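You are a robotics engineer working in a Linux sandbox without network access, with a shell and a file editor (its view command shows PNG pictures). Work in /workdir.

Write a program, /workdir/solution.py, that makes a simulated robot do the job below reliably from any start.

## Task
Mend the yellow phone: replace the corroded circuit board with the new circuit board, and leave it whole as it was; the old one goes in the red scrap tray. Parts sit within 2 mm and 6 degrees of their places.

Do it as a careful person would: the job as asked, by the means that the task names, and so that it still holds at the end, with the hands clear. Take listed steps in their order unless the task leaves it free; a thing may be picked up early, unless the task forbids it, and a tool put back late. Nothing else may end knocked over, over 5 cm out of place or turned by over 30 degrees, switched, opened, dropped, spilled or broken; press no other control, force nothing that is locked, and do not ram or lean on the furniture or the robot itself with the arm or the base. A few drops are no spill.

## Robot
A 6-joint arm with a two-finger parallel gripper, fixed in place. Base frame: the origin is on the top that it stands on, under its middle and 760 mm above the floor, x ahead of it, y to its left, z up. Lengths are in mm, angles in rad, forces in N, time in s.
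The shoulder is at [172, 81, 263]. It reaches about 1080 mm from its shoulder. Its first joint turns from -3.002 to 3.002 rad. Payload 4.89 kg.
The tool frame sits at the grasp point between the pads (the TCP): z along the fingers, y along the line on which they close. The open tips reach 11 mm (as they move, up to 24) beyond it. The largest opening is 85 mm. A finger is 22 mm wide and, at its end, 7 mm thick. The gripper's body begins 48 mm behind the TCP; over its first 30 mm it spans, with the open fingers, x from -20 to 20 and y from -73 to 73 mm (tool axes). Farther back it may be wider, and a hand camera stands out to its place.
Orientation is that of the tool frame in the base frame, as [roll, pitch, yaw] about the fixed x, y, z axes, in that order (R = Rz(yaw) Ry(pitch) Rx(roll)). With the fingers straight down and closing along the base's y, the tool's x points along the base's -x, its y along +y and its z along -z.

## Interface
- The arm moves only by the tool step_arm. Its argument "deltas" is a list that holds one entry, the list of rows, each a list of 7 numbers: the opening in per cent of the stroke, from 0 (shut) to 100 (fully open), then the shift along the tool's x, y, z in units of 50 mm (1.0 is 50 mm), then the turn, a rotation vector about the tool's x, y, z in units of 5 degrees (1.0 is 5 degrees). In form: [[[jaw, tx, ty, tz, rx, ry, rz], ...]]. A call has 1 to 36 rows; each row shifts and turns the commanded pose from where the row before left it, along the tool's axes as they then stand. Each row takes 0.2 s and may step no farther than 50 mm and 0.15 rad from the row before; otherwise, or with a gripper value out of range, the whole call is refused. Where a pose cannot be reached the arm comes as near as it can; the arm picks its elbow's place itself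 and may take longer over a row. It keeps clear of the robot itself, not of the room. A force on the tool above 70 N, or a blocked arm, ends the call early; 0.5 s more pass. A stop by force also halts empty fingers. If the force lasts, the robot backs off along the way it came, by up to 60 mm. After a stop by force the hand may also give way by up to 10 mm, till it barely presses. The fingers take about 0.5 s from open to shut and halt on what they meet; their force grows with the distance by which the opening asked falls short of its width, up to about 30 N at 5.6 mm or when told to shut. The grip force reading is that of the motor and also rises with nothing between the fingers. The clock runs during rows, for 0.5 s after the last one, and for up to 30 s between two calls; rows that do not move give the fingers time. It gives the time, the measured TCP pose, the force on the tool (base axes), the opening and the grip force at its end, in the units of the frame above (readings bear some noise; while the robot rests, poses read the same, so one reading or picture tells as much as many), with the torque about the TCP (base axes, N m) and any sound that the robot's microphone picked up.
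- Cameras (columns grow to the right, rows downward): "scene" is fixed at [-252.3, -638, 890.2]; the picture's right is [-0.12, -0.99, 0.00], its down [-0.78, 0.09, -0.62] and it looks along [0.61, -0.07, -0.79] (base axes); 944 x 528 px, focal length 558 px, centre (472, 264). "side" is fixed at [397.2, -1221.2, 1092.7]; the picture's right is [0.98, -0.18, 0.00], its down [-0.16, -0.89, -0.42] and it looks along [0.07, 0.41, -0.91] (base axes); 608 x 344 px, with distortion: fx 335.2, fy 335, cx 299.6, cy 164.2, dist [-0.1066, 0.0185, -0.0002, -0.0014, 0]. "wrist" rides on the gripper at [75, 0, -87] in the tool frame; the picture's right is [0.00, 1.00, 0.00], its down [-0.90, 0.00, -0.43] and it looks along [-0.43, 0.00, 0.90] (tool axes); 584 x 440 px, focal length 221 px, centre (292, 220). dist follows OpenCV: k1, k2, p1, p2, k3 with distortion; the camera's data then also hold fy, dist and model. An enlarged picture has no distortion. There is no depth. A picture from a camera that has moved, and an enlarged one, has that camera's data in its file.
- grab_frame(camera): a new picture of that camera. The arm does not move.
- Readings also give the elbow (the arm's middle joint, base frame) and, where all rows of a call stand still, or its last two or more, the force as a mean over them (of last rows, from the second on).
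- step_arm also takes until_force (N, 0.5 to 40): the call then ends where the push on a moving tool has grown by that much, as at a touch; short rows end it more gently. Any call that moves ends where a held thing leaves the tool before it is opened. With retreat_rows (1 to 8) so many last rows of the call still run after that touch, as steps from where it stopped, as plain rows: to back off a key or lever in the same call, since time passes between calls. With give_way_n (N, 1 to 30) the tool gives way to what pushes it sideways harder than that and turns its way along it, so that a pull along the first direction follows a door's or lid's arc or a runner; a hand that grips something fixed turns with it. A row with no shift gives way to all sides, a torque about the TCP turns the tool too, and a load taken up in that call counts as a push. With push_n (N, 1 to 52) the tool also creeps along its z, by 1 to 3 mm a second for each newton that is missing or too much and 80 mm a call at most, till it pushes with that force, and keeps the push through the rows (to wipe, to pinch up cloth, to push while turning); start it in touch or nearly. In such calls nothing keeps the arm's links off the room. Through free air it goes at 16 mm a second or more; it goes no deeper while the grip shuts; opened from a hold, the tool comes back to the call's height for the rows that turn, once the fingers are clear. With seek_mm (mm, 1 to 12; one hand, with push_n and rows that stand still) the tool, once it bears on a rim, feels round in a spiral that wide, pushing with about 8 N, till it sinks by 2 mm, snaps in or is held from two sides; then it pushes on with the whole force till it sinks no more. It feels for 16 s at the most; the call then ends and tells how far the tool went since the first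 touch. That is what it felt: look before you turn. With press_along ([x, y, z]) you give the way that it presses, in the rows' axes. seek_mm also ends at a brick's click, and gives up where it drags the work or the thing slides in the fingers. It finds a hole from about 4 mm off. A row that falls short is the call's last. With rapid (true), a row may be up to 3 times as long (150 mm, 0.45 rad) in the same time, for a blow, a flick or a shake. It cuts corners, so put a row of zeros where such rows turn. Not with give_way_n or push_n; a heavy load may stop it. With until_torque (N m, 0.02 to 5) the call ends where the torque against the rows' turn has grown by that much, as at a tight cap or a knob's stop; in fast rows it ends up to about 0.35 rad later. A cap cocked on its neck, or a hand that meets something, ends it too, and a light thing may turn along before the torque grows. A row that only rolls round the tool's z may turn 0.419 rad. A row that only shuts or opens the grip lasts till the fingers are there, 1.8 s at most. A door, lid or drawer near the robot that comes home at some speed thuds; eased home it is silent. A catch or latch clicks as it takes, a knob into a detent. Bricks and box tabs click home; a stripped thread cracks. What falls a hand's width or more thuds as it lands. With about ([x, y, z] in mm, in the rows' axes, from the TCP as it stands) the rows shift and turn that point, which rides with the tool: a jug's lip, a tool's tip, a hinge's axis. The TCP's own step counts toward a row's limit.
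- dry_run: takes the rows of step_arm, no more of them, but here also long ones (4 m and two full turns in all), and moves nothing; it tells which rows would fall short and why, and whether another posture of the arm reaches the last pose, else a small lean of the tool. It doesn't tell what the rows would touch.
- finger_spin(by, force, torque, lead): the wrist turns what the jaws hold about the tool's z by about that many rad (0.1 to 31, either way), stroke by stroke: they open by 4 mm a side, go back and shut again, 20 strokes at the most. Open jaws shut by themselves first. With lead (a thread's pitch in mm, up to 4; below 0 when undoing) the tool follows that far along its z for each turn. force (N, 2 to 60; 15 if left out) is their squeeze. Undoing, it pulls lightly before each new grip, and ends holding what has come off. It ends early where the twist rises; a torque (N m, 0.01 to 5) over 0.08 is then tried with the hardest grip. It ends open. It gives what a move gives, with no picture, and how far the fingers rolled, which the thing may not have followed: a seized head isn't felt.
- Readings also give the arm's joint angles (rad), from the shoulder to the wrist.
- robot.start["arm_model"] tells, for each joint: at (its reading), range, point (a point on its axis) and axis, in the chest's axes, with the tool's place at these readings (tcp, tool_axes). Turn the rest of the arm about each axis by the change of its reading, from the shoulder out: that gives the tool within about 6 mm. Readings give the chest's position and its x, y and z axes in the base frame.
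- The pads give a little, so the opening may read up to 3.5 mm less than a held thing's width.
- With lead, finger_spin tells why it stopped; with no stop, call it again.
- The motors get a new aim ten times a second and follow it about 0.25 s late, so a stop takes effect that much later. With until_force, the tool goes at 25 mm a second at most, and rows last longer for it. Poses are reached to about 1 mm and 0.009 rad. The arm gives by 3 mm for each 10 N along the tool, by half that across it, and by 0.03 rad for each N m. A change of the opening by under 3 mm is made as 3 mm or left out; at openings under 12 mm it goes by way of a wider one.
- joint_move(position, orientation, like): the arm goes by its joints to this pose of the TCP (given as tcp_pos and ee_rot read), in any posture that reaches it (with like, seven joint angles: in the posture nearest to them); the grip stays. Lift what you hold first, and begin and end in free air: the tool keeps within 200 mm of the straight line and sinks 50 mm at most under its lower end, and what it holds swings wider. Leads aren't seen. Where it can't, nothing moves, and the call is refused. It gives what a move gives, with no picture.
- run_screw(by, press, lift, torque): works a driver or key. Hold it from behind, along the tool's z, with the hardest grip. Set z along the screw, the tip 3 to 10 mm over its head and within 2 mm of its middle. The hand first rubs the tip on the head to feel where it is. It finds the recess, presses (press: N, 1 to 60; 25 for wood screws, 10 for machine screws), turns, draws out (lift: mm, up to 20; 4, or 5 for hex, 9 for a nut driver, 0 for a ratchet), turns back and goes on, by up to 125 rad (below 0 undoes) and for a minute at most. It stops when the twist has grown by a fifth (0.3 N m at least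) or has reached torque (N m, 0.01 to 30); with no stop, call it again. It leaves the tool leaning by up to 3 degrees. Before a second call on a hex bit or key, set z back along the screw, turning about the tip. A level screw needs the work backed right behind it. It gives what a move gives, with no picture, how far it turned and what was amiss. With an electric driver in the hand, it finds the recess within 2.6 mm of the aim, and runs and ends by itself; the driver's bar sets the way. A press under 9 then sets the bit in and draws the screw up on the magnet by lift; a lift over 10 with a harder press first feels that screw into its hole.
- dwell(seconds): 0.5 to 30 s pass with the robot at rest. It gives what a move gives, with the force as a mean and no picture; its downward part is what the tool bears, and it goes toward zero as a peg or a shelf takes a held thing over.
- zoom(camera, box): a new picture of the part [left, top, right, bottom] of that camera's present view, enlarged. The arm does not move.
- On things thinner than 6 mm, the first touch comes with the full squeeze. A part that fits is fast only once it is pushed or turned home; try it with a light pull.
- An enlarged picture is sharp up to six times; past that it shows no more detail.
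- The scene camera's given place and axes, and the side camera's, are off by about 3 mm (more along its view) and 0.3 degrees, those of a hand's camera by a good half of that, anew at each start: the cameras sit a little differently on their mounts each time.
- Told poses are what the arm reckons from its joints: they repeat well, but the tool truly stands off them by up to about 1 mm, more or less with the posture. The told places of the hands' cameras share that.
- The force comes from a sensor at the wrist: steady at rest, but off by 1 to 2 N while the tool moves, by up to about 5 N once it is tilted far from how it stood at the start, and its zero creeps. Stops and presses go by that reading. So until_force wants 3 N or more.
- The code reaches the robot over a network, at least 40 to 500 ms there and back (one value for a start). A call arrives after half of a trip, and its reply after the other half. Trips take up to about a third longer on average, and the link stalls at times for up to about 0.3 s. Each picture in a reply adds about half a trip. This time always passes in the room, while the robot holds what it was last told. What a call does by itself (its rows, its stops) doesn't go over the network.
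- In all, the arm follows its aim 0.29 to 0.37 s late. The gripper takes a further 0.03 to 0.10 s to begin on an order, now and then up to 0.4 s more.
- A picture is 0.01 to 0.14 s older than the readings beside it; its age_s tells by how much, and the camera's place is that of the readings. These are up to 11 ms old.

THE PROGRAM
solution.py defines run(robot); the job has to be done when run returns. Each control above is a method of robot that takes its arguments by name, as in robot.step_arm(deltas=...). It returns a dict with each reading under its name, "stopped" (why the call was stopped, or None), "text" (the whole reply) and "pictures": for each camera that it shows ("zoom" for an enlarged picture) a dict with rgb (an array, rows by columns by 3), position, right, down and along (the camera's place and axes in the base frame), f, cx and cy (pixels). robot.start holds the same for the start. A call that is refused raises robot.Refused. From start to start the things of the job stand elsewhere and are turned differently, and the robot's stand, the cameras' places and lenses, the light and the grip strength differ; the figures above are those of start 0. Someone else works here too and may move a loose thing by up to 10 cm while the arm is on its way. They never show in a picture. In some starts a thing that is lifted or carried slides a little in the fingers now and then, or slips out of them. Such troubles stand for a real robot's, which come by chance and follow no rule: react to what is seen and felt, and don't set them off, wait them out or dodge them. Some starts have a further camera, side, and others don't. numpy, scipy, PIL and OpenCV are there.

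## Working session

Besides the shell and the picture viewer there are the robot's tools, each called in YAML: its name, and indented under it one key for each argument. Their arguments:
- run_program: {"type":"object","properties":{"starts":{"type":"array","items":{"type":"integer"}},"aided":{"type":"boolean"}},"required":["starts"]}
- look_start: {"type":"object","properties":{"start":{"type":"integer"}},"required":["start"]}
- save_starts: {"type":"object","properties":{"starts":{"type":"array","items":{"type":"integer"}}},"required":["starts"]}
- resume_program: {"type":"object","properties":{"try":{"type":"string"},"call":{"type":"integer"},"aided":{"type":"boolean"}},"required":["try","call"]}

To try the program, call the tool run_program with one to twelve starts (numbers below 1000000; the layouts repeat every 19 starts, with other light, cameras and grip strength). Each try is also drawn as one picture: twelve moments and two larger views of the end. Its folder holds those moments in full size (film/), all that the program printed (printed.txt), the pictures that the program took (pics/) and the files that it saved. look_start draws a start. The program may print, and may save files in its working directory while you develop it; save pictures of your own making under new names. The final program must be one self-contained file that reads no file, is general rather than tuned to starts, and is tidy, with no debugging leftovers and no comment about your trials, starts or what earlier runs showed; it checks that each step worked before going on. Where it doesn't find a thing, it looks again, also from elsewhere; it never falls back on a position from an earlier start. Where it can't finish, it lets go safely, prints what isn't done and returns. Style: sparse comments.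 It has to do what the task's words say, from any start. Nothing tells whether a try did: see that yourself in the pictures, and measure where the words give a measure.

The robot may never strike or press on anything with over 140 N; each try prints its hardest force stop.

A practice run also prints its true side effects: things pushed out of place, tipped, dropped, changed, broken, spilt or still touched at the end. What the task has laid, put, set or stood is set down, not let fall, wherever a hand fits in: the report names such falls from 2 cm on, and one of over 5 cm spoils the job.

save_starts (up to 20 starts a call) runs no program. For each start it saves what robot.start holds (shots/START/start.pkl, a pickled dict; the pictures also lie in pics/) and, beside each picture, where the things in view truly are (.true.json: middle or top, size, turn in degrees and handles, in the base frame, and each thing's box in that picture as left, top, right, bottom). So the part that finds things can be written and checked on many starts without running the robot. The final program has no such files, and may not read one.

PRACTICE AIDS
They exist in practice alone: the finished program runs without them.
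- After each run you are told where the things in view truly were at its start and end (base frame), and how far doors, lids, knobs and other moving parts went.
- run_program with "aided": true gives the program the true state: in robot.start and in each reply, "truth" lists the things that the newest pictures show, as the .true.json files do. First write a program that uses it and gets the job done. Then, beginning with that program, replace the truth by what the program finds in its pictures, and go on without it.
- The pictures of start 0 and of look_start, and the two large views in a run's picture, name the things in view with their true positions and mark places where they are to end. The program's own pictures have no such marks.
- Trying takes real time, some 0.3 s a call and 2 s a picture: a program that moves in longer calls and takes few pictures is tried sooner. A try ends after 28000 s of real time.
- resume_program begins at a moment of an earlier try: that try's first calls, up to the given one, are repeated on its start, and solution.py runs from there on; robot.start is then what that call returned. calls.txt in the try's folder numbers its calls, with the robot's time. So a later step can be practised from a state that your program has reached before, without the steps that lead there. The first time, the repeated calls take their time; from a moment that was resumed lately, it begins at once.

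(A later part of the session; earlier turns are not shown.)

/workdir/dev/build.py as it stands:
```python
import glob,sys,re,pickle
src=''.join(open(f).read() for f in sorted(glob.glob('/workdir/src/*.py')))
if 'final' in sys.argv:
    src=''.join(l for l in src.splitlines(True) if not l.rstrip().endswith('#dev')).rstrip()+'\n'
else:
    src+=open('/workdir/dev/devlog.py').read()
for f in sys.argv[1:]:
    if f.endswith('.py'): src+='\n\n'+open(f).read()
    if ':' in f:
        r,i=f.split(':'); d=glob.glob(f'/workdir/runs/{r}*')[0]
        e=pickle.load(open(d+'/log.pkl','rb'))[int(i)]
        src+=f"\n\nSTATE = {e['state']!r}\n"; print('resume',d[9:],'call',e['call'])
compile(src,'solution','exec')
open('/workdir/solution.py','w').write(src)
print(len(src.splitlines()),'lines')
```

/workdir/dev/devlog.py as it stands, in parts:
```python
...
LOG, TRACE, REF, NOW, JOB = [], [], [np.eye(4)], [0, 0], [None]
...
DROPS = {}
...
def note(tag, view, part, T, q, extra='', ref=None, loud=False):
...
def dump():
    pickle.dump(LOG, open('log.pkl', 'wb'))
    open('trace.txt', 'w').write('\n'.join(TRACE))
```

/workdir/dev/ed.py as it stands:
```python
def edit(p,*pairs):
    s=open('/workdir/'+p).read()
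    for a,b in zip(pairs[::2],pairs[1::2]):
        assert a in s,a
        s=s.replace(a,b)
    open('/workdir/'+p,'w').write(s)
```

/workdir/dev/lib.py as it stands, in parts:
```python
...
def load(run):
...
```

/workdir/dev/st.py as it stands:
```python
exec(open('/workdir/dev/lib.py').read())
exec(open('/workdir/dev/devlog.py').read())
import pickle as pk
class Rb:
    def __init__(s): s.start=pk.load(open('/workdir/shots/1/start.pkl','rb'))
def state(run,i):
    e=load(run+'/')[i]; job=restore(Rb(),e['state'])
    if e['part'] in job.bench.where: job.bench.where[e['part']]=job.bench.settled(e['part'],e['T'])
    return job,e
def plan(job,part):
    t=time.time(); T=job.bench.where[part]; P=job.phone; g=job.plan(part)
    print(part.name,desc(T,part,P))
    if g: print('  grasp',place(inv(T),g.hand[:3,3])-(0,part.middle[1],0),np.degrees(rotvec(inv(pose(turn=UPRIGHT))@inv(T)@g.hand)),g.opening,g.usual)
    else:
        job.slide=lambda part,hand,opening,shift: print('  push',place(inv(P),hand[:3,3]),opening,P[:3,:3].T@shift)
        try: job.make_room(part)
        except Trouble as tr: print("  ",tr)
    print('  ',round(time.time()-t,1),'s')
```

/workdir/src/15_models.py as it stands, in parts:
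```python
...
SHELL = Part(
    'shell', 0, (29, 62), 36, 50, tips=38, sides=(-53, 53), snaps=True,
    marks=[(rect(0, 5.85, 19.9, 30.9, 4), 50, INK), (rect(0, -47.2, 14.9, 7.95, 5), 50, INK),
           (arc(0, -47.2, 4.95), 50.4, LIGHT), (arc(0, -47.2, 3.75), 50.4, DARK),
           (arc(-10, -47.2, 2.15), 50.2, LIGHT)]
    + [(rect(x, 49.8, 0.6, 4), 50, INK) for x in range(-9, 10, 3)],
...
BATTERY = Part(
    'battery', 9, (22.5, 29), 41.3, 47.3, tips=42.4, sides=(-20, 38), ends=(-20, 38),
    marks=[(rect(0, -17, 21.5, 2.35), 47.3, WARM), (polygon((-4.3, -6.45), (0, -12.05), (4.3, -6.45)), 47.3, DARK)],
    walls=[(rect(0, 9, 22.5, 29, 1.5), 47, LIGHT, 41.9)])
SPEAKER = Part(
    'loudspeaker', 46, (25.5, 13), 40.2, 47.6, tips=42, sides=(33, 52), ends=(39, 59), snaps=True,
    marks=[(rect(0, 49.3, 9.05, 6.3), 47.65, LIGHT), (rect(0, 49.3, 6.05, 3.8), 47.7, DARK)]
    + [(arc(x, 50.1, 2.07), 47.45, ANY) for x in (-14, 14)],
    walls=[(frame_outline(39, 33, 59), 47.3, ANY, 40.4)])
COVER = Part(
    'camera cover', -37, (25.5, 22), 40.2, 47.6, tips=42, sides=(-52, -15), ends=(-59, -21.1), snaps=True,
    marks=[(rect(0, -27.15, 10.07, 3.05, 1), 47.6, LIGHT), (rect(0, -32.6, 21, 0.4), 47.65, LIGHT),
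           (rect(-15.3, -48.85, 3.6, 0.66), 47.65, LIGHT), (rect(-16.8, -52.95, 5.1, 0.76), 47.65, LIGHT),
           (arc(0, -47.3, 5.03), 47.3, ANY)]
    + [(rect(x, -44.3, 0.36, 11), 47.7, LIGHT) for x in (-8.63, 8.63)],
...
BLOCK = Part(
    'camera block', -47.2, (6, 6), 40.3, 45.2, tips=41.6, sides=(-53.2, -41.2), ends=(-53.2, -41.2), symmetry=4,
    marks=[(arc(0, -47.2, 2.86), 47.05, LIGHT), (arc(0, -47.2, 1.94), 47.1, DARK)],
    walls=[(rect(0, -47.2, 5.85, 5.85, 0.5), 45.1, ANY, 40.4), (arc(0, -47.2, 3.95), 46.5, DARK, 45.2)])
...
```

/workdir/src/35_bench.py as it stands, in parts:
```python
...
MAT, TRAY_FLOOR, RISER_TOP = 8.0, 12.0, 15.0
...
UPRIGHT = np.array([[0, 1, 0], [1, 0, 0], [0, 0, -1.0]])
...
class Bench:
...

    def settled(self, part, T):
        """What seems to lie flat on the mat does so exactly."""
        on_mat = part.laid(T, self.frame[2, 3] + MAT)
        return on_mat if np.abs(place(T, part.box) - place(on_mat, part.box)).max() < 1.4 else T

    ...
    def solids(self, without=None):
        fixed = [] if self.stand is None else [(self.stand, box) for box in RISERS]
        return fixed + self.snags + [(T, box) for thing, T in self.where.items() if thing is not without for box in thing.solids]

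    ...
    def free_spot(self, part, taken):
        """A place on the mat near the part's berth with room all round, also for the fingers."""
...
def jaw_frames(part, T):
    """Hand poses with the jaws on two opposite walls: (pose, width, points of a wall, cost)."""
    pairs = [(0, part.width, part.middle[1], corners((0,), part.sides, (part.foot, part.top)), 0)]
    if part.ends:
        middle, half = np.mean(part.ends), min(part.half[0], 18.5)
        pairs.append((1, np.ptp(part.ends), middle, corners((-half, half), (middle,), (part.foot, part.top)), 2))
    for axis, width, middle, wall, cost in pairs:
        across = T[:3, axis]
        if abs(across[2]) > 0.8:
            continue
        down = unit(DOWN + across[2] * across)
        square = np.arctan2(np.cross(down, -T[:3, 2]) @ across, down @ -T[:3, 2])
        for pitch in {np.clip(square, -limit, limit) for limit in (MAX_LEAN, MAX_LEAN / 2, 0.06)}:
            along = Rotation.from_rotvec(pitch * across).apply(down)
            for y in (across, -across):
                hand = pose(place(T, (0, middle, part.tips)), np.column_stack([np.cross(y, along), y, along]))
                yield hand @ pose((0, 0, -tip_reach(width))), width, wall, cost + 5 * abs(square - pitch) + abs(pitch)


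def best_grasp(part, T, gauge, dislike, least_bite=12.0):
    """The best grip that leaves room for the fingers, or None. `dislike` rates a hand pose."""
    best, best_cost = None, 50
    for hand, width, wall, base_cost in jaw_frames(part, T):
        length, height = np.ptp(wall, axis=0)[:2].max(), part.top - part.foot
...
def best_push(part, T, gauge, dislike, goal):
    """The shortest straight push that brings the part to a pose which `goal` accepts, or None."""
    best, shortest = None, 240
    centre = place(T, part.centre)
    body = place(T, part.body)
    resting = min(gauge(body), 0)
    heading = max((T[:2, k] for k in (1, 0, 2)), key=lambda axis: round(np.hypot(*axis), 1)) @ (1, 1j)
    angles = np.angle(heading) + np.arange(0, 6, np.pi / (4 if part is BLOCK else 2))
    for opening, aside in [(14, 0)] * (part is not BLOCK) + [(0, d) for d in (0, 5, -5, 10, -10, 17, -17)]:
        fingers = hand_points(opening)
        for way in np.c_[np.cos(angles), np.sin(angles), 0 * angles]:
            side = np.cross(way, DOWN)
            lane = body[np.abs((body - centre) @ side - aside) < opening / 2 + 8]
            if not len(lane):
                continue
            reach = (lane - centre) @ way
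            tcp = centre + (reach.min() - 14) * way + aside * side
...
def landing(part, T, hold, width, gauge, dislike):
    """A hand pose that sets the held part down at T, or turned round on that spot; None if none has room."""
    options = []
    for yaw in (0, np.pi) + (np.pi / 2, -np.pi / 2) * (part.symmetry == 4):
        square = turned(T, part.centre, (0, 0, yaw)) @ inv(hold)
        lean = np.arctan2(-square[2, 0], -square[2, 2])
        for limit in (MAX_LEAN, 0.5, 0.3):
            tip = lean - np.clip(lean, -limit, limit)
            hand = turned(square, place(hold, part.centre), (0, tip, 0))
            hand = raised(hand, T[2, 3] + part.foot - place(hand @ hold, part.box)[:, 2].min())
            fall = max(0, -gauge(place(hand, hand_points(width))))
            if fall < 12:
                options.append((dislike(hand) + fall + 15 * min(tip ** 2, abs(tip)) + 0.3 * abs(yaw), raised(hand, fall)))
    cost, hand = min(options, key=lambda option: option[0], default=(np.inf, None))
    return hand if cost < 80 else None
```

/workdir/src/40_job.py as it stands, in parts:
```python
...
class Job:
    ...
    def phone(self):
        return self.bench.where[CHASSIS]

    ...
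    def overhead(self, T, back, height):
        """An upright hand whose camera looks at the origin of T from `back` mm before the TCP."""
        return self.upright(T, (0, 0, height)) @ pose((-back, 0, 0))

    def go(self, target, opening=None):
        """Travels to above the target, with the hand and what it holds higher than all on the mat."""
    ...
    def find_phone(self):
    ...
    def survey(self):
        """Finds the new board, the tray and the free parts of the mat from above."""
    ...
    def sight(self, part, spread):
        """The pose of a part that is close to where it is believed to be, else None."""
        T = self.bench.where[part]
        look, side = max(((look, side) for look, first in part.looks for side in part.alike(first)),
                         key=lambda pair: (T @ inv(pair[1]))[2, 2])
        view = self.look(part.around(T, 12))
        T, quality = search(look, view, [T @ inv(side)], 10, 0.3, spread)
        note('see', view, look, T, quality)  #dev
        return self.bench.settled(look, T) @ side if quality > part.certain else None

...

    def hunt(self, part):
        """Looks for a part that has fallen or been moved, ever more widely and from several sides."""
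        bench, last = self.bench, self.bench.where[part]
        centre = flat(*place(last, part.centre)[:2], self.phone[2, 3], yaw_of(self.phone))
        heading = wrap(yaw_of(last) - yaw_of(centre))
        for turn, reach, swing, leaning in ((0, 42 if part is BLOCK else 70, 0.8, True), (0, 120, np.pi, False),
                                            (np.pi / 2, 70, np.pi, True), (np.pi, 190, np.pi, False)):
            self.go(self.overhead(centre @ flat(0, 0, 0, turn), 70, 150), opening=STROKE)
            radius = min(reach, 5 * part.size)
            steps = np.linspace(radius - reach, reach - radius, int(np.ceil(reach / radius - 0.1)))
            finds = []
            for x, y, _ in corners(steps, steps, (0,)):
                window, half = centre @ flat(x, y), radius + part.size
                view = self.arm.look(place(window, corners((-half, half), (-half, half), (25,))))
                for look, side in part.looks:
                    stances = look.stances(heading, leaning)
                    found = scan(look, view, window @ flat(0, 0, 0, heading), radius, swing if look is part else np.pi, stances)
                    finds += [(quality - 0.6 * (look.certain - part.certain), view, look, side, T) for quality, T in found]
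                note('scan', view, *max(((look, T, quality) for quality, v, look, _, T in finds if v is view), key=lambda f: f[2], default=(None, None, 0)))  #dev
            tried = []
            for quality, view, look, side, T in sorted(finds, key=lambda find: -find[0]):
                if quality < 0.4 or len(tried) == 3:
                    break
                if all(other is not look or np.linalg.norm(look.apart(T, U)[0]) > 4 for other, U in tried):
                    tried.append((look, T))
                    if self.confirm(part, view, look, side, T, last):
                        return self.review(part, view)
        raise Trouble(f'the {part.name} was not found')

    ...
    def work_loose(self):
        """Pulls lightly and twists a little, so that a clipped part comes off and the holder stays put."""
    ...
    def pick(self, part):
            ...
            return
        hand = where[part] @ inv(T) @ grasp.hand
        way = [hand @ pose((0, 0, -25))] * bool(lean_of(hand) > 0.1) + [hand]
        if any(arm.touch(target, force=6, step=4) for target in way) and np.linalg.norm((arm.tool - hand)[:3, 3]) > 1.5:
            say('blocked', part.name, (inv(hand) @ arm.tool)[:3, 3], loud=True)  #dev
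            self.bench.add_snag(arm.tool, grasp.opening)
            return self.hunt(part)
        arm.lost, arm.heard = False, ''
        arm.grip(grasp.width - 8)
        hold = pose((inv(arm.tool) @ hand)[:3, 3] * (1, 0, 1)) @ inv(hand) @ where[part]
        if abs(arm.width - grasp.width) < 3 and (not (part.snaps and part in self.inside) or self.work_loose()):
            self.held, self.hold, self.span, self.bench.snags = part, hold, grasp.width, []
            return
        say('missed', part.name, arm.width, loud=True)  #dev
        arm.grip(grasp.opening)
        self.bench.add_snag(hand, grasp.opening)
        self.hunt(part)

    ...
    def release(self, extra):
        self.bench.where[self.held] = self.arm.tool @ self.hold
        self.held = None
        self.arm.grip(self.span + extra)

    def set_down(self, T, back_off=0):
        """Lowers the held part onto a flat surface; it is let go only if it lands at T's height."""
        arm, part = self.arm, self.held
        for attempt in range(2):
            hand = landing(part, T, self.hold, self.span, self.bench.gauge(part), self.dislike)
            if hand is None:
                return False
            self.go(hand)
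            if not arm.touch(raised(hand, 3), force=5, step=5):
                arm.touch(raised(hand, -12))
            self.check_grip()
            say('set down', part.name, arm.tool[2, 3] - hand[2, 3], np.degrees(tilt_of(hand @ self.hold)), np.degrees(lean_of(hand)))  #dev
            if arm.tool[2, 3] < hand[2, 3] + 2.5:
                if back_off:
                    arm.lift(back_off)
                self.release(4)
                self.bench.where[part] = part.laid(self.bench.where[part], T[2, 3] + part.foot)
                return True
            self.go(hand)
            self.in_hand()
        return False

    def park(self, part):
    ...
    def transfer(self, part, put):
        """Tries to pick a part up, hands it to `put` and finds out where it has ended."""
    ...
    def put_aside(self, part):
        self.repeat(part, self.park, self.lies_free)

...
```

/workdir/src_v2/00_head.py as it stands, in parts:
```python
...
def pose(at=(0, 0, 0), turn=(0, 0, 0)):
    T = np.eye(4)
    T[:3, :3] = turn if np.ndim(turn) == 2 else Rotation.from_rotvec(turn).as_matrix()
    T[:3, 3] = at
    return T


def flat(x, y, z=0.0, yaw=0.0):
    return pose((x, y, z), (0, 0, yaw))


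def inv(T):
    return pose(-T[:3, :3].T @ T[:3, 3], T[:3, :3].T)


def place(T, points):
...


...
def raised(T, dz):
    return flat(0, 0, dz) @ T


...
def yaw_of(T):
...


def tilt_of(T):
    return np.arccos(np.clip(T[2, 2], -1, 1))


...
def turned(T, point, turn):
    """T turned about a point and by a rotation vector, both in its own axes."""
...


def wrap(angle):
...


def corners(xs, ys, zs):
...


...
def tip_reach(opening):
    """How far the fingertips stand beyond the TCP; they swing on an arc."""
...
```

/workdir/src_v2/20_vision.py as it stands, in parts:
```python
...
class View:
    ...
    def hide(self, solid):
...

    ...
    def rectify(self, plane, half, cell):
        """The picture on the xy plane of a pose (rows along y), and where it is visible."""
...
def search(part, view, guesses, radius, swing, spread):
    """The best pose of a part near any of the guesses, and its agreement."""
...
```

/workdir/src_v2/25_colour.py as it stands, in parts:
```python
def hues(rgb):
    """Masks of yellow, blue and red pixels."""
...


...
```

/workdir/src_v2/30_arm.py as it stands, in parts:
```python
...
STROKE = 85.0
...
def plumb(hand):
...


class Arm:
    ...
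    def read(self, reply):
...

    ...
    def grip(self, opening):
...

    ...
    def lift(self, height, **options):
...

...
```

run_program:
  starts: [1,5,9,13]

```text
start 1: the program ran to its end; ended at 674 s after 383 calls; force stops 0; side effects: none; picture: runs/031_start1/film.png
truly, at the start (base frame, mm): new circuit board middle [425.0, -20.0, 17.0], turned 180.0 degrees; phone shell middle [630.0, -20.0, 43.0], turned 180.0 degrees; red scrap tray top [830.0, -20.0, 12.0], turned 180.0 degrees
truly, at the end (base frame, mm): new circuit board middle [425.0, -20.0, 17.0], turned 180.0 degrees; camera block middle [546.0, -76.0, 11.0], turned 179.0 degrees; battery pack middle [729.0, -9.0, 11.0], turned -180.0 degrees; camera cover middle [729.0, -91.0, 12.0], turned -180.0 degrees; loudspeaker middle [729.0, 63.0, 12.0], turned -180.0 degrees; phone shell middle [525.0, 24.0, 15.0], turned 180.0 degrees; corroded circuit board middle [630.0, -20.0, 40.0], turned -180.0 degrees; red scrap tray top [830.0, -20.0, 12.0], turned 180.0 degrees; phone holder middle [630.0, -20.0, 26.0], turned 180.0 degrees; blue repair mat middle [630.0, -10.0, 8.0], turned 180.0 degrees; screw dish middle [325.0, -165.0, 7.0], turned 180.0 degrees; scrap tray middle [830.0, -20.0, 19.0], turned 180.0 degrees; wallet flap middle [595.0, -389.0, 13.0], turned to 0.0 degrees (shut 178.0, open 0.0); star bit middle [734.0, -369.0, 16.0], turned 177.0 degrees; bit wallet middle [698.0, -395.0, 18.0], turned 177.0 degrees; opening strip middle [869.0, -330.0, 12.0], turned -175.0 degrees
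truly, parts that move: wallet flap turns from 178 (shut) to 0 (open) degrees: 0 at the start, 0 to 0 on the way, 0 at the end; tweezer leg turns from 0 (shut) to 3 (open) degrees: -0 at the start, -0 to -0 on the way, -0 at the end; temperature dial turns from 0 (shut) to 120 (open) degrees: 0 at the start, 0 to 0 on the way, 0 at the end
162 INJECT camera block 72/84
164 SLIP camera block
193 FOUND block on its side [-56. -37.  20.] [-0.  1. 66.]
193 push camera block [-58. -18.  36.] [ -8. -18.   0.]
214 FOUND camera block [-59. -45.  14.] [  1.   0. -20.]
214 grasp camera block [-3.5   0.   65.15] [ -0.  -0. -90.] 21.00
== OK 0 91
255 INJECT camera block 26/85
258 SLIP camera block
265 FOUND camera block [-54. -52.  13.] [ 1. -1.  0.]
265 grasp camera block [-1.17  0.   65.15] [ -0.  -0. -90.] 21.00
== OK 1 49
302 INJECT camera block 78/86
304 SLIP camera block
333 FOUND camera block [-57. -58.  12.] [  1.   1. -42.]
333 push camera block [-58. -35.  30.] [  1. -28.   0.]
353 FOUND camera block [-56. -61.  14.] [ -0.  -2. -40.]
353 push camera block [-63. -39.  30.] [  2. -28.   0.]
372 FOUND camera block [-56. -64.  13.] [ -0.  -0. -40.]
372 push camera block [-58. -42.  30.] [  2. -20.   0.]
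392 FOUND camera block [-56. -67.  13.] [  0.   0. -43.]
392 push camera block [-57. -45.  30.] [  1. -20.   0.]
410 FOUND camera block [-56. -69.  14.] [  0.  -0. -42.]
410 push camera block [-62. -47.  30.] [  1. -20.   0.]
429 FOUND camera block [-56. -77.  13.] [ -0.  -0. -41.]
429 push camera block [-57. -55.  30.] [  1. -12.   0.]
447 FOUND camera block [-56. -80.  14.] [  1.   2. -41.]
447 grasp camera block [-0.   -7.   65.15] [0. 0. 0.] 18.50
== OK 2 181
485 INJECT camera block 1/85
487 SLIP camera block
494 FOUND camera block [  8. -65.  42.] [32. -0. -1.]
494 grasp camera block [-0.    4.94 64.62] [  0.   -12.11   0.  ] 21
== OK 3 47
530 INJECT camera block 50/85
532 SLIP camera block
539 FOUND camera block [-51. -51.  13.] [ 1. -2.  0.]
539 grasp camera block [-3.5  -0.   65.15] [ -0.  -0. -90.] 21.00
== OK 4 46
578 INJECT camera block 25/85
580 SLIP camera block
612 FOUND camera block [ -7. -48.  46.] [ 1.  0. -0.]
== OK 5 68
645 INJECT camera block 70/85
647 SLIP camera block
653 FOUND camera block [-18. -47.  47.] [ 1.  2. -0.]
== OK 6 40

start 5: the program ran to its end; ended at 444 s after 296 calls; force stops 0; side effects: none; picture: runs/031_start5/film.png
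truly, at the start (base frame, mm): new circuit board middle [357.0, -385.0, 17.0], turned 135.0 degrees; phone shell middle [502.0, -530.0, 43.0], turned 135.0 degrees; red scrap tray top [643.0, -672.0, 12.0], turned 135.0 degrees
truly, at the end (base frame, mm): new circuit board middle [357.0, -385.0, 17.0], turned 135.0 degrees; camera block middle [380.0, -496.0, 14.0], turned 9.0 degrees; battery pack middle [580.0, -595.0, 11.0], turned 135.0 degrees; camera cover middle [521.0, -651.0, 12.0], turned 135.0 degrees; loudspeaker middle [632.0, -542.0, 12.0], turned 135.0 degrees; phone shell middle [461.0, -425.0, 15.0], turned 135.0 degrees; corroded circuit board middle [502.0, -530.0, 40.0], turned 135.0 degrees; red scrap tray top [643.0, -672.0, 12.0], turned 135.0 degrees; phone holder middle [502.0, -530.0, 26.0], turned 135.0 degrees; blue repair mat middle [509.0, -523.0, 8.0], turned 135.0 degrees; scrap tray middle [643.0, -672.0, 19.0], turned 135.0 degrees; screw dish middle [184.0, -417.0, 7.0], turned 135.0 degrees; star bit middle [280.0, -792.0, 16.0], turned 132.0 degrees; cross bit middle [284.0, -799.0, 16.0], turned 132.0 degrees; flat bit middle [290.0, -804.0, 16.0], turned 132.0 degrees; star bit middle [296.0, -809.0, 16.0], turned 132.0 degrees
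truly, parts that move: wallet flap turns from 178 (shut) to 0 (open) degrees: 0 at the start, 0 to 0 on the way, 0 at the end
60 STOP [99.36  9.39 72.87] stopped in row 4: the held thing left the tool; th
60 SLIP battery
65 FOUND battery [67.  6. 14.] [-1. -1. -1.]
65 grasp battery [ 0.   -0.   61.43] [ -0.  -0. -90.] 67
166 INJECT camera block 10/85
167 SLIP camera block
173 FOUND camera block [-79. -53.  13.] [ 1.  1. -0.]
== OK 0 16
184 INJECT camera block 70/85
186 SLIP camera block
192 FOUND camera block [-56. -53.  14.] [ 1. -1. -0.]
192 grasp camera block [ 0.   -0.   65.15] [ -0.  -0. -90.] 21.00
== OK 1 42
224 INJECT camera block 6/86
226 SLIP camera block
231 FOUND camera block [-80. -54.  14.] [ 1.  2. -1.]
== OK 2 16
239 STOP [-77.73 -54.7   38.47] stopped in row 3: the held thing left the tool; th
239 missed camera block 0.00
246 FOUND camera block [-79. -54.  14.] [ 1. -1. -2.]
257 INJECT camera block 10/85
259 SLIP camera block
264 FOUND camera block [ -4. -42.  47.] [ 1. -2.  7.]
== OK 3 51
291 INJECT camera block 61/85
293 SLIP camera block
339 FOUND block on its side [-57. -26.  20.] [-3.  3. 52.]
339 push camera block [-54. -46.  40.] [-6. 44.  0.]
Stopped the camera block was not found

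start 9: the program ran to its end; ended at 293 s after 202 calls; force stops 0; side effects: none; picture: runs/031_start9/film.png
truly, at the start (base frame, mm): new circuit board middle [322.0, -350.0, 17.0], turned 135.0 degrees; phone shell middle [467.0, -495.0, 43.0], turned 135.0 degrees; red scrap tray top [608.0, -636.0, 12.0], turned 135.0 degrees; phone holder middle [467.0, -495.0, 26.0], turned 135.0 degrees; blue repair mat middle [474.0, -488.0, 8.0], turned 135.0 degrees; screw dish middle [148.0, -382.0, 7.0], turned 135.0 degrees; scrap tray middle [608.0, -636.0, 19.0], turned 135.0 degrees
truly, at the end (base frame, mm): new circuit board middle [322.0, -350.0, 17.0], turned 135.0 degrees; camera block middle [389.0, -497.0, 11.0], turned 155.0 degrees; battery pack middle [545.0, -559.0, 11.0], turned 135.0 degrees; camera cover middle [487.0, -617.0, 12.0], turned 135.0 degrees; loudspeaker middle [596.0, -506.0, 12.0], turned 135.0 degrees; phone shell middle [425.0, -390.0, 15.0], turned 135.0 degrees; corroded circuit board middle [467.0, -495.0, 40.0], turned 135.0 degrees; red scrap tray top [608.0, -636.0, 12.0], turned 135.0 degrees; phone holder middle [467.0, -495.0, 26.0], turned 135.0 degrees; blue repair mat middle [474.0, -488.0, 8.0], turned 135.0 degrees; scrap tray middle [608.0, -636.0, 19.0], turned 135.0 degrees; screw dish middle [148.0, -382.0, 7.0], turned 135.0 degrees; wallet flap middle [181.0, -731.0, 13.0], turned to 0.0 degrees (shut 178.0, open 0.0); bit wallet middle [250.0, -808.0, 18.0], turned 132.0 degrees; opening strip middle [417.0, -883.0, 12.0], turned 140.0 degrees; temperature dial middle [6.0, -378.0, 30.0], turned to 0.0 degrees (shut 0.0, open 120.0)
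truly, parts that move: wallet flap turns from 178 (shut) to 0 (open) degrees: 0 at the start, 0 to 0 on the way, 0 at the end; tweezer leg turns from 0 (shut) to 3 (open) degrees: -0 at the start, -0 to -0 on the way, -0 at the end; temperature dial turns from 0 (shut) to 120 (open) degrees: 0 at the start, 0 to 0 on the way, 0 at the end
138 INJECT camera block 80/85
140 SLIP camera block
146 FOUND camera block [-18. -49.  47.] [1. 1. 1.]
== OK 0 35
174 INJECT camera block 8/85
176 SLIP camera block
182 FOUND camera block [ -8. -48.  47.] [ 1. -4.  1.]
== OK 1 36
208 INJECT camera block 66/85
210 SLIP camera block
233 FOUND camera block [-54. -50.  14.] [ 1. -1.  3.]
233 grasp camera block [-2.33  0.   65.15] [ -0.  -0. -90.] 21.00
== OK 2 58
267 INJECT camera block 79/85
269 SLIP camera block
274 FOUND camera block [-66. -53.  13.] [ 1. -7.  1.]
== OK 3 18
284 INJECT camera block 26/66
285 SLIP camera block
291 FOUND camera block [-54. -57.  13.] [ 1.  3. 20.]
Stopped the camera block lies where it cannot be gripped

start 13: the program ran to its end; ended at 354 s after 263 calls; force stops 0; side effects: none; picture: runs/031_start13/film.png
truly, at the start (base frame, mm): new circuit board middle [425.0, -20.0, 17.0], turned 180.0 degrees; phone shell middle [630.0, -20.0, 43.0], turned 180.0 degrees; red scrap tray top [830.0, -20.0, 12.0], turned 180.0 degrees; phone holder middle [630.0, -20.0, 26.0], turned 180.0 degrees; screw dish middle [325.0, -165.0, 7.0], turned 180.0 degrees; blue repair mat middle [630.0, -10.0, 8.0], turned 180.0 degrees; wallet flap middle [595.0, -389.0, 13.0], turned to 0.0 degrees (shut 178.0, open 0.0); temperature dial middle [222.0, -263.0, 30.0], turned to 0.0 degrees (shut 0.0, open 120.0); bit wallet middle [698.0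, -395.0, 18.0], turned 177.0 degrees; warming plate middle [240.0, -380.0, 35.0], turned -178.0 degrees
truly, at the end (base frame, mm): new circuit board middle [425.0, -20.0, 17.0], turned -180.0 degrees; camera block middle [579.0, -68.0, 11.0], turned -36.0 degrees; battery pack middle [730.0, -10.0, 11.0], turned 180.0 degrees; camera cover middle [729.0, -92.0, 12.0], turned 180.0 degrees; loudspeaker middle [729.0, 63.0, 12.0], turned 180.0 degrees; phone shell middle [526.0, 25.0, 15.0], turned 180.0 degrees; corroded circuit board middle [630.0, -20.0, 40.0], turned -180.0 degrees; red scrap tray top [830.0, -20.0, 12.0], turned -180.0 degrees; phone holder middle [630.0, -20.0, 26.0], turned -180.0 degrees; blue repair mat middle [630.0, -10.0, 8.0], turned -180.0 degrees; scrap tray middle [830.0, -20.0, 19.0], turned -180.0 degrees; screw dish middle [325.0, -165.0, 7.0], turned 180.0 degrees; wallet flap middle [595.0, -389.0, 13.0], turned to 0.0 degrees (shut 178.0, open 0.0); star bit middle [734.0, -368.0, 16.0], turned 177.0 degrees; cross bit middle [741.0, -368.0, 16.0], turned 177.0 degrees; bit wallet middle [698.0, -395.0, 18.0], turned 177.0 degrees
truly, parts that move: wallet flap turns from 178 (shut) to 0 (open) degrees: 0 at the start, 0 to 0 on the way, 0 at the end; temperature dial turns from 0 (shut) to 120 (open) degrees: 0 at the start, 0 to 0 on the way, 0 at the end; tweezer leg turns from 0 (shut) to 3 (open) degrees: -0 at the start, -0 to -0 on the way, -0 at the end
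139 INJECT camera block 35/85
141 SLIP camera block
148 FOUND camera block [-49. -52.  15.] [ 1.  4. -1.]
148 grasp camera block [-7.    0.   63.65] [ -0.  -0. -90.] 21.00
== OK 0 39
180 INJECT camera block 18/85
181 SLIP camera block
186 FOUND camera block [-19. -48.  47.] [ 1. -1. -1.]
== OK 1 34
212 INJECT camera block 3/85
213 SLIP camera block
218 FOUND camera block [-79. -54.  14.] [ 1. -1. -0.]
== OK 2 15
230 INJECT camera block 62/85
231 SLIP camera block
237 FOUND camera block [-58. -54.  13.] [ 1. -1. -0.]
237 grasp camera block [-0.   -0.   65.15] [ -0.  -0. -90.] 21.00
== OK 3 40
267 INJECT camera block 14/86
269 SLIP camera block
274 FOUND camera block [-76. -55.  13.] [ 1. -1.  1.]
== OK 4 15
291 FOUND camera block [-142.  -38.   14.] [  0.  -1. -20.]
302 INJECT camera block 66/85
304 SLIP camera block
309 FOUND camera block [-64. -52.  14.] [ 1. -2.  0.]
== OK 5 35
315 blocked camera block [-0.38  0.18 -2.81]
320 FOUND camera block [-64. -52.  14.] [1. 0. 0.]
330 INJECT camera block 41/64
331 SLIP camera block
352 FOUND block on its lens [-51. -48.  14.] [  3.  -1. -36.]
Stopped the camera block lies where it cannot be gripped
```

```bash
cd /workdir && grep "^##" runs/031_start5/trace.txt | tail -75 | grep -v "scan.* 0\.[0-6]" | cut -c1-150; cat dev/pick.py
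```

```text
## 284 c192 [51] see camera block [-85.  -56.1  12.8] r[ 0.1 -0.   0.3] 1.00 
## 291 c197 INJECT camera block 61/85
## 293 c197 SLIP camera block
## 298 c202 [53] hunt block on its lens [-17.7 -67.8  34.4] r[20.3  0.4 -0.5] 0.75 0.53 gap -8.0
## 301 c204 [54] hunt camera block [ 16.9 -62.3  28. ] r[36.9 -4.  -8. ] 0.32 0.41 gap -16.2
## 304 c206 [55] hunt block on its side [-14.3 -64.   43.3] r[-11.9  12.1  89.4] 0.33 0.56 gap -5.4
## 309 c209 [57] scan block on its side [-56.2 -26.   21.9] r[   2.7   -0.4 -128.3] 0.82 
## 309 c212 [60] scan block on its lens [-17.8 -65.3  38.9] r[ -0.2 -19.2   2.2] 0.70 
## 324 c218 [65] hunt block on its side [-58.7 -24.9  15.2] r[   1.6    4.5 -128.8] 0.81 0.66 gap -5.2
## 332 c220 [66] hunt block on its lens [-17.6 -66.1  38.1] r[21.4  0.  -0.2] 0.75 0.56 gap -5.0
## 339 c222 [67] hunt block on its side [-56.6 -25.9  20.4] r[-3.4  3.  52.2] 0.88 0.90 gap 0.1
## 339 c222 FOUND block on its side [-57. -26.  20.] [-3.  3. 52.]
## 339 c222 [68] review shell [-103.8   45.7   21.9] r[-0.3 -0.2  0. ] 0.55 
## 339 c222 [69] review shell [-103.8   45.7   21.9] r[-0.3 -0.2  0.1] 0.55 
## 339 c222 push camera block [-54. -46.  40.] [-6. 44.  0.]
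## 363 c232 [71] hunt camera block [-10.7  25.4  36.7] r[  3.1  -5.2 -11.8] 0.44 0.36 gap -9.2
## 366 c234 [72] hunt camera block [-7.8 24.6 41.5] r[-16.9  -6.8 -73.7] 0.55 0.45 gap -5.8
## 369 c236 [73] hunt camera block [-103.9   -2.8   23.2] r[ 27.4  15.8 -10.8] 0.36 0.33 gap -7.3
## 381 c248 [83] hunt block on its lens [  0.1 -48.4  38.6] r[-20.2 -13.4   3. ] 1.00 0.59 gap -9.4
## 382 c250 [84] hunt block on its lens [  0.  -49.4  36.2] r[-13.3   9.3  -2.6] 0.56 0.75 gap -11.0
## 389 c252 [85] hunt block on its side [-24.1 -41.1  41.7] r[  25.9   -6.  -177.7] 0.53 0.84 gap -11.1
## 392 c256 [88] scan block on its side [-20.4 -55.   23.7] r[-20.2   1.2 178.8] 0.85 
## 400 c259 [90] hunt block on its side [-23.8 -49.7  39.4] r[-17.9  -2.9 179. ] 0.83 0.56 gap -13.3
## 401 c261 [91] hunt block on its side [-23.9 -40.7  39.9] r[-21.2  -4.1 178.5] 0.78 0.84 gap -12.8
## 403 c263 [92] hunt block on its side [-23.7 -40.9  39.3] r[ -16.5   10.7 -178. ] 0.23 0.56 gap -13.8
## 405 c276 [104] scan block on its side [-20.8 -55.6  24.3] r[  20.8   -0.2 -178.6] 0.90 
## 405 c280 [108] scan block on its side [  3.7 -68.8  22. ] r[ 0.  0. 84.] -0.06 
## 405 c281 [109] scan block on its side [-20.9 -55.1  25. ] r[-1.5 -0.9 -0. ] 0.91 
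## 434 c291 [118] hunt block on its side [ -5.2 -77.8 -32.5] r[-5.  25.3 -1.9] 0.41 0.21 gap -64.9
## 436 c293 [119] hunt block on its lens [  0.  -50.5  35.4] r[-0.9  5.8 -0.3] 0.56 0.96 gap -10.4
## 443 c295 [120] hunt block on its side [-24.5 -46.9  53. ] r[  4.1  15.4 178.6] 0.24 0.38 gap -0.2
## 443 c296 [121] end None  0.00 
exec(open('/workdir/dev/lib.py').read())
ims=[]; cache={}
for a in sys.argv[2:]:
    raw=a.endswith('r'); r,i=a.rstrip('r').split(':')
    if r not in cache: cache[r]=load(r+'/')
    e=cache[r][int(i)]
    im=e['rgb'][:,:,::-1].copy() if raw else overlay(e['view'],[(e['part'],e['T'],(0,255,0))])
    cv2.putText(im,f"{a} {e['tag']} {e['q']:.2f}",(4,14),0,.5,(0,255,255),1); ims.append(im)
montage(ims,int(sys.argv[1]))
```

```bash
cd /workdir && python dev/pick.py 3 031_start5:67 031_start5:70r 031_start5:121r 031_start5:104 031_start5:83 031_start5:74r; grep -A12 "c222 push" runs/031_start5/trace.txt | cut -c1-170
```

```text
## 339 c222 push camera block [-54. -46.  40.] [-6. 44.  0.]
349.5 c223 [-53.84 -46.59  73.17] [-3.142, 0.005, 0.914] F[-0.9, 1.2, 0.2] M[-0.17, -0.12, 0.01] w0.0 g27.1    |J[-1.164, 0.656, 0.0, 1.726, 2.386, 1.574, 1.063]
351.5 c224 [-53.2  -46.8   44.37] [-3.141, 0.005, 0.906] F[-0.7, 0.5, -0.5] M[-0.08, -0.11, 0.01] w0.0 g26.5 {'until_force': 5}   |J[-1.164, 0.709, 0.0, 1.731, 2.442, 1.5
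353.1 c225 [-53.35 -46.8   40.17] [-3.141, 0.005, 0.906] F[-0.6, 0.9, 0.4] M[-0.13, -0.08, 0.0] w0.0 g26.9 {'until_force': 4.0}   |J[-1.164, 0.716, 0.0, 1.733, 2.45, 1.57
356.5 c226 [-60.     1.9   40.27] [-3.141, 0.005, 0.906] F[-0.7, -0.1, -0.1] M[0.01, -0.12, -0.01] w0.0 g26.4 {'until_force': 8}   |J[-1.094, 0.696, 0.0, 1.775, 2.473, 1.
357.5 c227 [-58.94   0.56  42.77] [-3.141, 0.005, 0.906] F[-1.4, 0.9, -0.2] M[-0.15, -0.2, 0.0] w0.0 g26.8    |J[-1.096, 0.693, 0.0, 1.772, 2.466, 1.574, 1.14]
358.4 c228 [-59.37   0.28  73.47] [3.14, 0.005, 0.906] F[-1.0, 0.2, -1.1] M[-0.03, -0.15, -0.02] w0.0 g26.9    |J[-1.096, 0.637, 0.0, 1.765, 2.405, 1.574, 1.14]
360.0 c229 [-62.39 -50.78 151.07] [3.135, 0.002, 0.784] F[-0.5, 0.4, -0.7] M[-0.06, -0.06, -0.01] w84.9 g0.1    |J[-1.176, 0.517, 0.0, 1.716, 2.239, 1.571, 1.182]
## 360 c230 [70] scan camera block [-17.   26.2  47.6] r[-1.2 -3.5 -8.2] 0.49 
362.6 c231 [-17.82  16.19  98.07] [3.14, 0.005, 0.639] F[-1.5, -0.2, -0.2] M[0.0, -0.23, 0.0] w84.9 g0.2    |J[-1.054, 0.665, 0.0, 1.623, 2.292, 1.576, 1.449]
## 363 c232 [71] hunt camera block [-10.7  25.4  36.7] r[  3.1  -5.2 -11.8] 0.44 0.36 gap -9.2
365.7 c233 [-18.32  21.92  95.47] [3.136, 0.0, -0.445] F[-1.0, 0.7, -0.2] M[-0.11, -0.15, 0.0] w84.9 g0.0    |J[-1.045, 0.667, 0.0, 1.627, 2.297, 1.574, 2.541]
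## 366 c234 [72] hunt camera block [-7.8 24.6 41.5] r[-16.9  -6.8 -73.7] 0.55 0.45 gap -5.8
```

View /tmp/m.png

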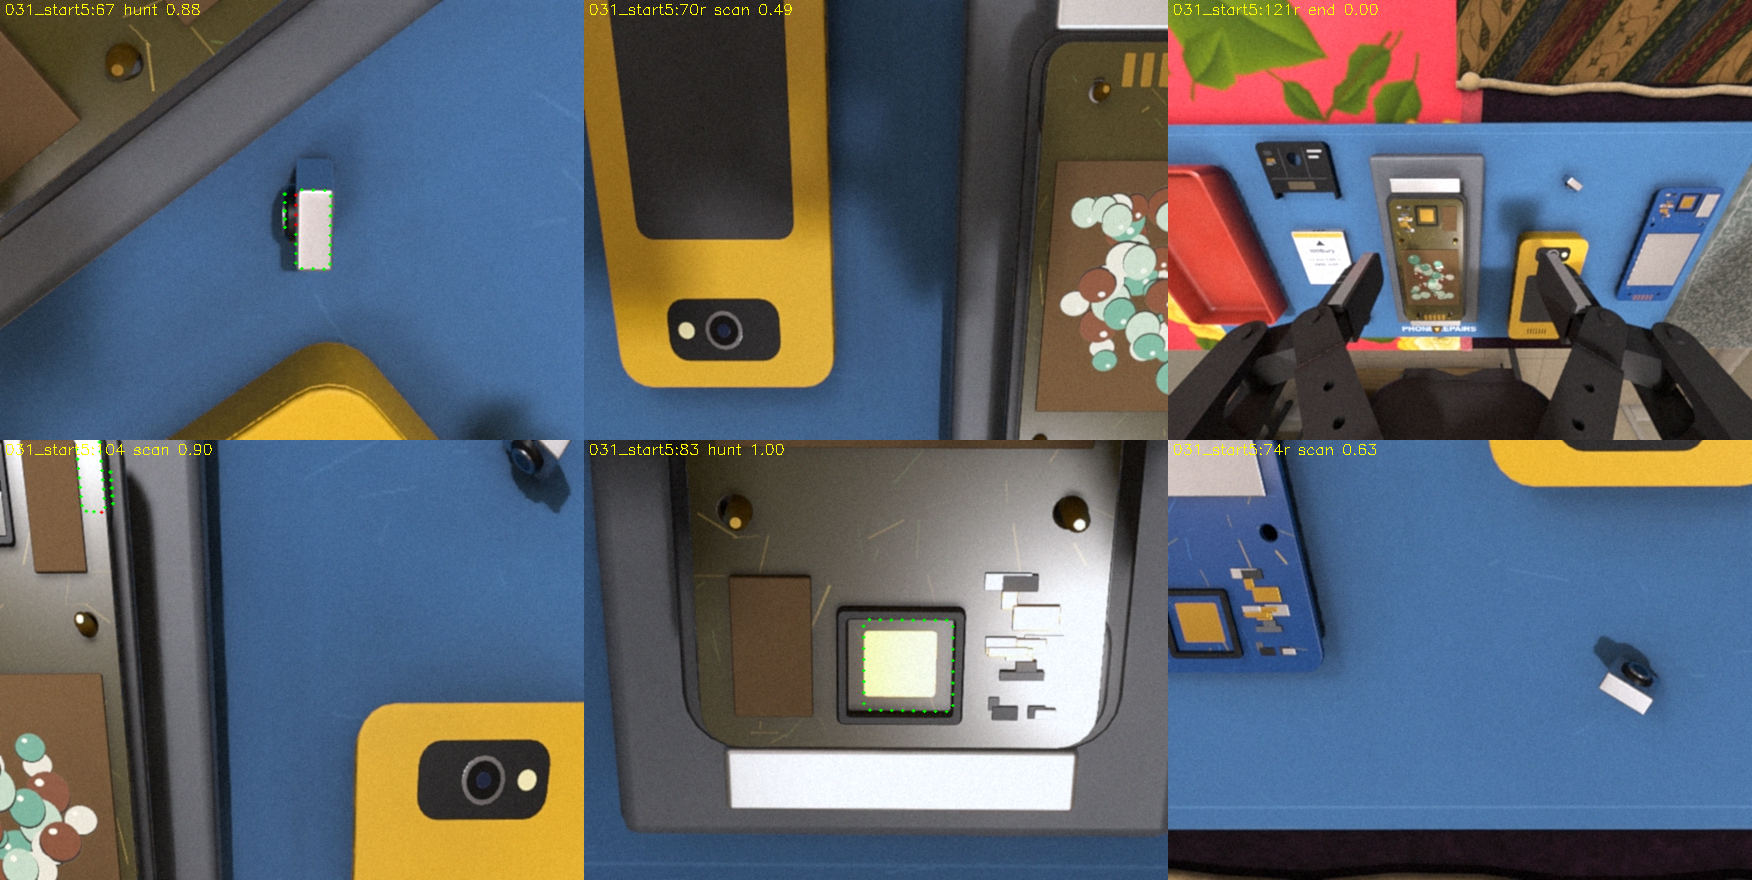

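```bash
cd /workdir && cat > /tmp/e3.py <<'EOF'
exec(open('dev/ed.py').read())
edit('src/35_bench.py',
'''    def settled(self, part, T):''','''    def strays(self, view, part):
        """Places where something of about the part's size covers the mat, though nothing is known to be there."""
        for T, box in self.solids(part):
            view.hide(place(T, box + 3 * np.sign(box - box.mean(0))))
        image, seen, _, _ = view.rectify(raised(self.frame, MAT), self.HALF, 1.0)
        odd = (seen & self.mat & self.blue & ~hues(image)[1]).astype(np.uint8)
        odd = cv2.morphologyEx(odd, cv2.MORPH_OPEN, np.ones((4, 4), np.uint8))
        _, _, stats, middles = cv2.connectedComponentsWithStats(cv2.dilate(odd, np.ones((5, 5), np.uint8)))
        return [place(self.frame, (*(middle - self.HALF), 0)) for middle, area in zip(middles[1:], stats[1:, cv2.CC_STAT_AREA])
                if 80 + 0.3 * part.size ** 2 < area < 12 * part.size ** 2]

    def settled(self, part, T):''',
'''                yield hand @ pose((0, 0, -tip_reach(width))), width, wall, cost + 5 * abs(square - pitch) + abs(pitch)
''','''                yield hand @ pose((0, 0, -tip_reach(width))), width, wall, cost + 5 * abs(square - pitch) + abs(pitch)
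    # The block is small enough to be gripped at any angle, if only to get it into the open.
    for yaw in np.radians(np.arange(0, 360, 10)) if part is BLOCK else ():
        hand = flat(*place(T, part.centre), heading_of(T) + yaw) @ pose(turn=UPRIGHT)
        width = np.ptp(place(T, part.box) @ hand[:3, 1])
        yield hand @ pose((0, 0, -tip_reach(width))), width, part.box, 12 + width
''',
'''    heading = max((T[:2, k] for k in (1, 0, 2)), key=lambda axis: round(np.hypot(*axis), 1)) @ (1, 1j)
    angles = np.angle(heading) + np.arange(0, 6, np.pi / (4 if part is BLOCK else 2))
''','''    angles = heading_of(T) + np.arange(0, 6, np.pi / (4 if part is BLOCK else 2))
''',
'''        lean = np.arctan2(-square[2, 0], -square[2, 2])
''','''        if abs(square[2, 1]) > 0.15:
            square = plumb(square)
        lean = np.arctan2(-square[2, 0], -square[2, 2])
''',
'''            hand = turned(square, place(hold, part.centre), (0, tip, 0))
''','''            hand = square @ pose(turn=(0, tip, 0))
            hand = pose(place(T, part.centre) - place(hand @ hold, part.centre)) @ hand
''')
edit('src/00_head.py',
'''def tilt_of(T):
    return np.arccos(np.clip(T[2, 2], -1, 1))
''','''def heading_of(T):
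    """Direction of an axis of T that lies level, however T is tipped."""
    x, y = max((T[:2, k] for k in (1, 0, 2)), key=lambda axis: round(np.hypot(*axis), 1))
    return np.arctan2(y, x)
''')
edit('src/40_job.py',
'''np.degrees(tilt_of(hand @ self.hold))''','''np.degrees(np.arccos(np.clip((hand @ self.hold)[2, 2], -1, 1)))''',
'''search(look, view, [T @ inv(side)], 10, 0.3, spread)''','''search(look, view, [T @ inv(side)], 10, 0.8 if part is BLOCK else 0.3, spread)''',
'''    def hunt(self, part):
        """Looks for a part that has fallen or been moved, ever more widely and from several sides."""
        bench, last = self.bench, self.bench.where[part]
        centre = flat(*place(last, part.centre)[:2], self.phone[2, 3], yaw_of(self.phone))
        heading = wrap(yaw_of(last) - yaw_of(centre))
        for turn, reach, swing, leaning in ((0, 42 if part is BLOCK else 70, 0.8, True), (0, 120, np.pi, False),
                                            (np.pi / 2, 70, np.pi, True), (np.pi, 190, np.pi, False)):
''','''    def haunts(self, part):
        """Where to look for a lost part, likeliest first: (centre, turn of the hand, reach, swing, whether it may lean)."""
        over = lambda point: flat(*point[:2], self.phone[2, 3], yaw_of(self.phone))
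        centre = over(place(self.bench.where[part], part.centre))
        yield centre, 0, 42 if part is BLOCK else 70, 0.8, True
        for turn in (0, np.pi / 2):
            self.go(self.overhead(centre @ flat(0, 0, 0, turn), 70, 200), opening=STROKE)
            view = self.arm.look(place(centre, corners((-150, 150), (-150, 150), (MAT,))))
            spots = sorted(self.bench.strays(view, part), key=lambda spot: np.linalg.norm(spot - centre[:3, 3]))
            note('strays', view, None, None, 0, str([place(inv(self.phone), s)[:2].round() for s in spots]))  #dev
            for spot in spots[:3]:
                yield over(spot), turn, part.size + 8, np.pi, True
        yield centre, 0, 120, np.pi, False
        yield centre, np.pi / 2, 70, np.pi, True
        yield centre, np.pi, 190, np.pi, False

    def hunt(self, part):
        """Looks for a part that has fallen or been moved, ever more widely and from several sides."""
        last = self.bench.where[part]
        heading = wrap(yaw_of(last) - yaw_of(self.phone))
        for centre, turn, reach, swing, leaning in self.haunts(part):
''',
'''        arm.grip(grasp.width - 8)
''','''        span = min(grasp.width, part.width)
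        arm.grip(span - 8)
''',
'''        if abs(arm.width - grasp.width) < 3 and (not (part.snaps and part in self.inside) or self.work_loose()):
            self.held, self.hold, self.span, self.bench.snags = part, hold, grasp.width, []
''','''        if span - 3 < arm.width < grasp.width + 3 and (not (part.snaps and part in self.inside) or self.work_loose()):
            self.held, self.hold, self.span, self.bench.snags = part, hold, span, []
''',
'''        self.arm.grip(self.span + extra)''','''        self.arm.grip(max(self.span, self.arm.width) + extra)''')
EOF
python /tmp/e3.py; python dev/build.py; cat > /tmp/t8.py <<'EOF'
exec(open('/workdir/dev/st.py').read())
for run in ('031_start1','031_start5','031_start9','031_start13'):
    L=load(run+'/'); last=None
    for i,e in enumerate(L):
        if e['tag']=='hunt' and i+1<len(L) and e['q']>0.8 and abs(place(inv(e['phone'])@e['T'],e['part'].middle)[0]+55)<8 and 'block' in e['part'].name:
            c=place(e['T'],e['part'].centre)
            if last is not None and np.linalg.norm(c-last)<6: continue
            last=c; job,e=state(run,i); job.bench.snags=[]
            part=e['part']
            for look,side in BLOCK.looks[1:]:
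                if look.name==part.name: job.bench.where[BLOCK]=job.bench.settled(look,e['T'])@side; part=BLOCK
            if part in job.inside: job.inside.remove(part)
            print(run[4:],i,end=' '); plan(job,part)
for run,ii in (('031_start5',(121,74,104)),('031_start9',(-1,)),('031_start13',(-1,))):
  for i in ii:
    job,e=state(run,i)
    print(run,i,[place(inv(job.phone),s)[:2].round() for s in job.bench.strays(e['view'],BLOCK)])
EOF
python /tmp/t8.py | grep -v " s$"
```

```text
1571 lines
start1 34 camera block [-54.93 -34.84  14.  ] rot [-51.2  79.1  51.2]
  grasp [-22.47   7.    42.75] [-90.  -0.  -0.] 13.900000000000034 False
start1 38 camera block [-58.7  -45.26  12.9 ] rot [  0.    0.  -19.9]
  grasp [-3.5   0.   65.15] [ -0.  -0. -90.] 21.0 False
start1 45 camera block [-53.48 -52.12  12.9 ] rot [0.  0.  0.3]
  grasp [-1.17  0.   65.15] [ -0.  -0. -90.] 21.0 False
start1 62 camera block [-56.87 -57.47  12.9 ] rot [  0.    0.  -42.4]
  grasp [-6.58 -2.39 64.76] [  -0.   -0. -110.] 24.380553169338924 False
start1 66 camera block [-56.48 -63.95  12.9 ] rot [  0.    0.  -40.4]
  grasp [-6.58 -2.39 64.76] [  -0.   -0. -110.] 24.380553169338896 False
start1 72 camera block [-55.88 -77.31  12.9 ] rot [  0.    0.  -41.4]
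  grasp [-1.22 -6.89 64.78] [ 0.  0. 10.] 22.901471168149612 False
start1 84 camera block [-51.26 -51.3   12.9 ] rot [0.  0.  0.2]
  grasp [-3.5  -0.   65.15] [ -0.  -0. -90.] 21.0 False
start5 33 camera block [-55.79 -53.45  12.9 ] rot [ 0.   0.  -0.3]
  grasp [ 0.   -0.   65.15] [ -0.  -0. -90.] 21.0 False
start5 65 camera block [-60.27 -26.43   9.12] rot [ 99.   50.2 -96.6]
  grasp [-23.1   -8.11  41.66] [-92.67   2.12  -2.22] 11.958343027410137 False
start9 44 camera block [-54.05 -49.55  12.9 ] rot [0.  0.  2.5]
  grasp [-2.33  0.   65.15] [ -0.  -0. -90.] 21.0 False
start9 54 camera block [-53.82 -56.63  12.9 ] rot [ 0.   0.  19.7]
  grasp [-5.74  1.01 64.78] [  0.   0. -80.] 22.90147116814967 False
start13 23 camera block [-48.49 -51.96  12.9 ] rot [0.  0.  0.4]
  grasp [-7.    0.   65.15] [ -0.  -0. -90.] 21.0 False
start13 39 camera block [-57.54 -53.58  12.9 ] rot [ 0.   0.  -0.4]
  grasp [-0.   -0.   65.15] [ -0.  -0. -90.] 21.0 False
start13 87 camera block [-51.16 -47.61   9.9 ] rot [ 55.3 171.3  -0. ]
  grasp [ 6.06 -3.5  22.26] [-155.88   90.      0.  ] 25.392304845413282 False
031_start5 121 [array([-116.,  -59.])]
031_start5 74 [array([-113.,  -67.])]
031_start5 104 []
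031_start9 -1 [array([-52., -57.])]
031_start13 -1 [array([-53., -49.])]
```

```bash
cd /workdir && cat > dev/x3.py <<'EOF'
def drop_test(job, part, k):
    def put(part):
        seat = raised(job.phone @ inv(job.hold), 25)
        if k % 2:
            job.go(seat)
        else:
            job.arm.lift(55)
        DROPS.clear(); DROPS.update({'p': 1.0, 'seed': 6})
        job.go(raised(job.bench.free_spot(part, []) @ inv(job.hold), 57) if k % 2 else seat)
        job.park(part)
    t = NOW[0]
    while not job.transfer(part, put): pass
    DROPS.clear()
    job.put_aside(part)
    print('== OK', k, round(NOW[0] - t))


def run(robot):
    job = Job(robot)
    try:
        job.find_phone(); job.survey()
        for part in (SHELL, BATTERY, SPEAKER, COVER, BLOCK): job.put_aside(part)
        for k in range(6):
            drop_test(job, BLOCK, k)
    except Trouble as t:
        print('Stopped', t); note('end', job.arm.look(), None, None, 0)
    finally:
        dump()
EOF
python dev/build.py dev/x3.py
```

```text
1601 lines
```

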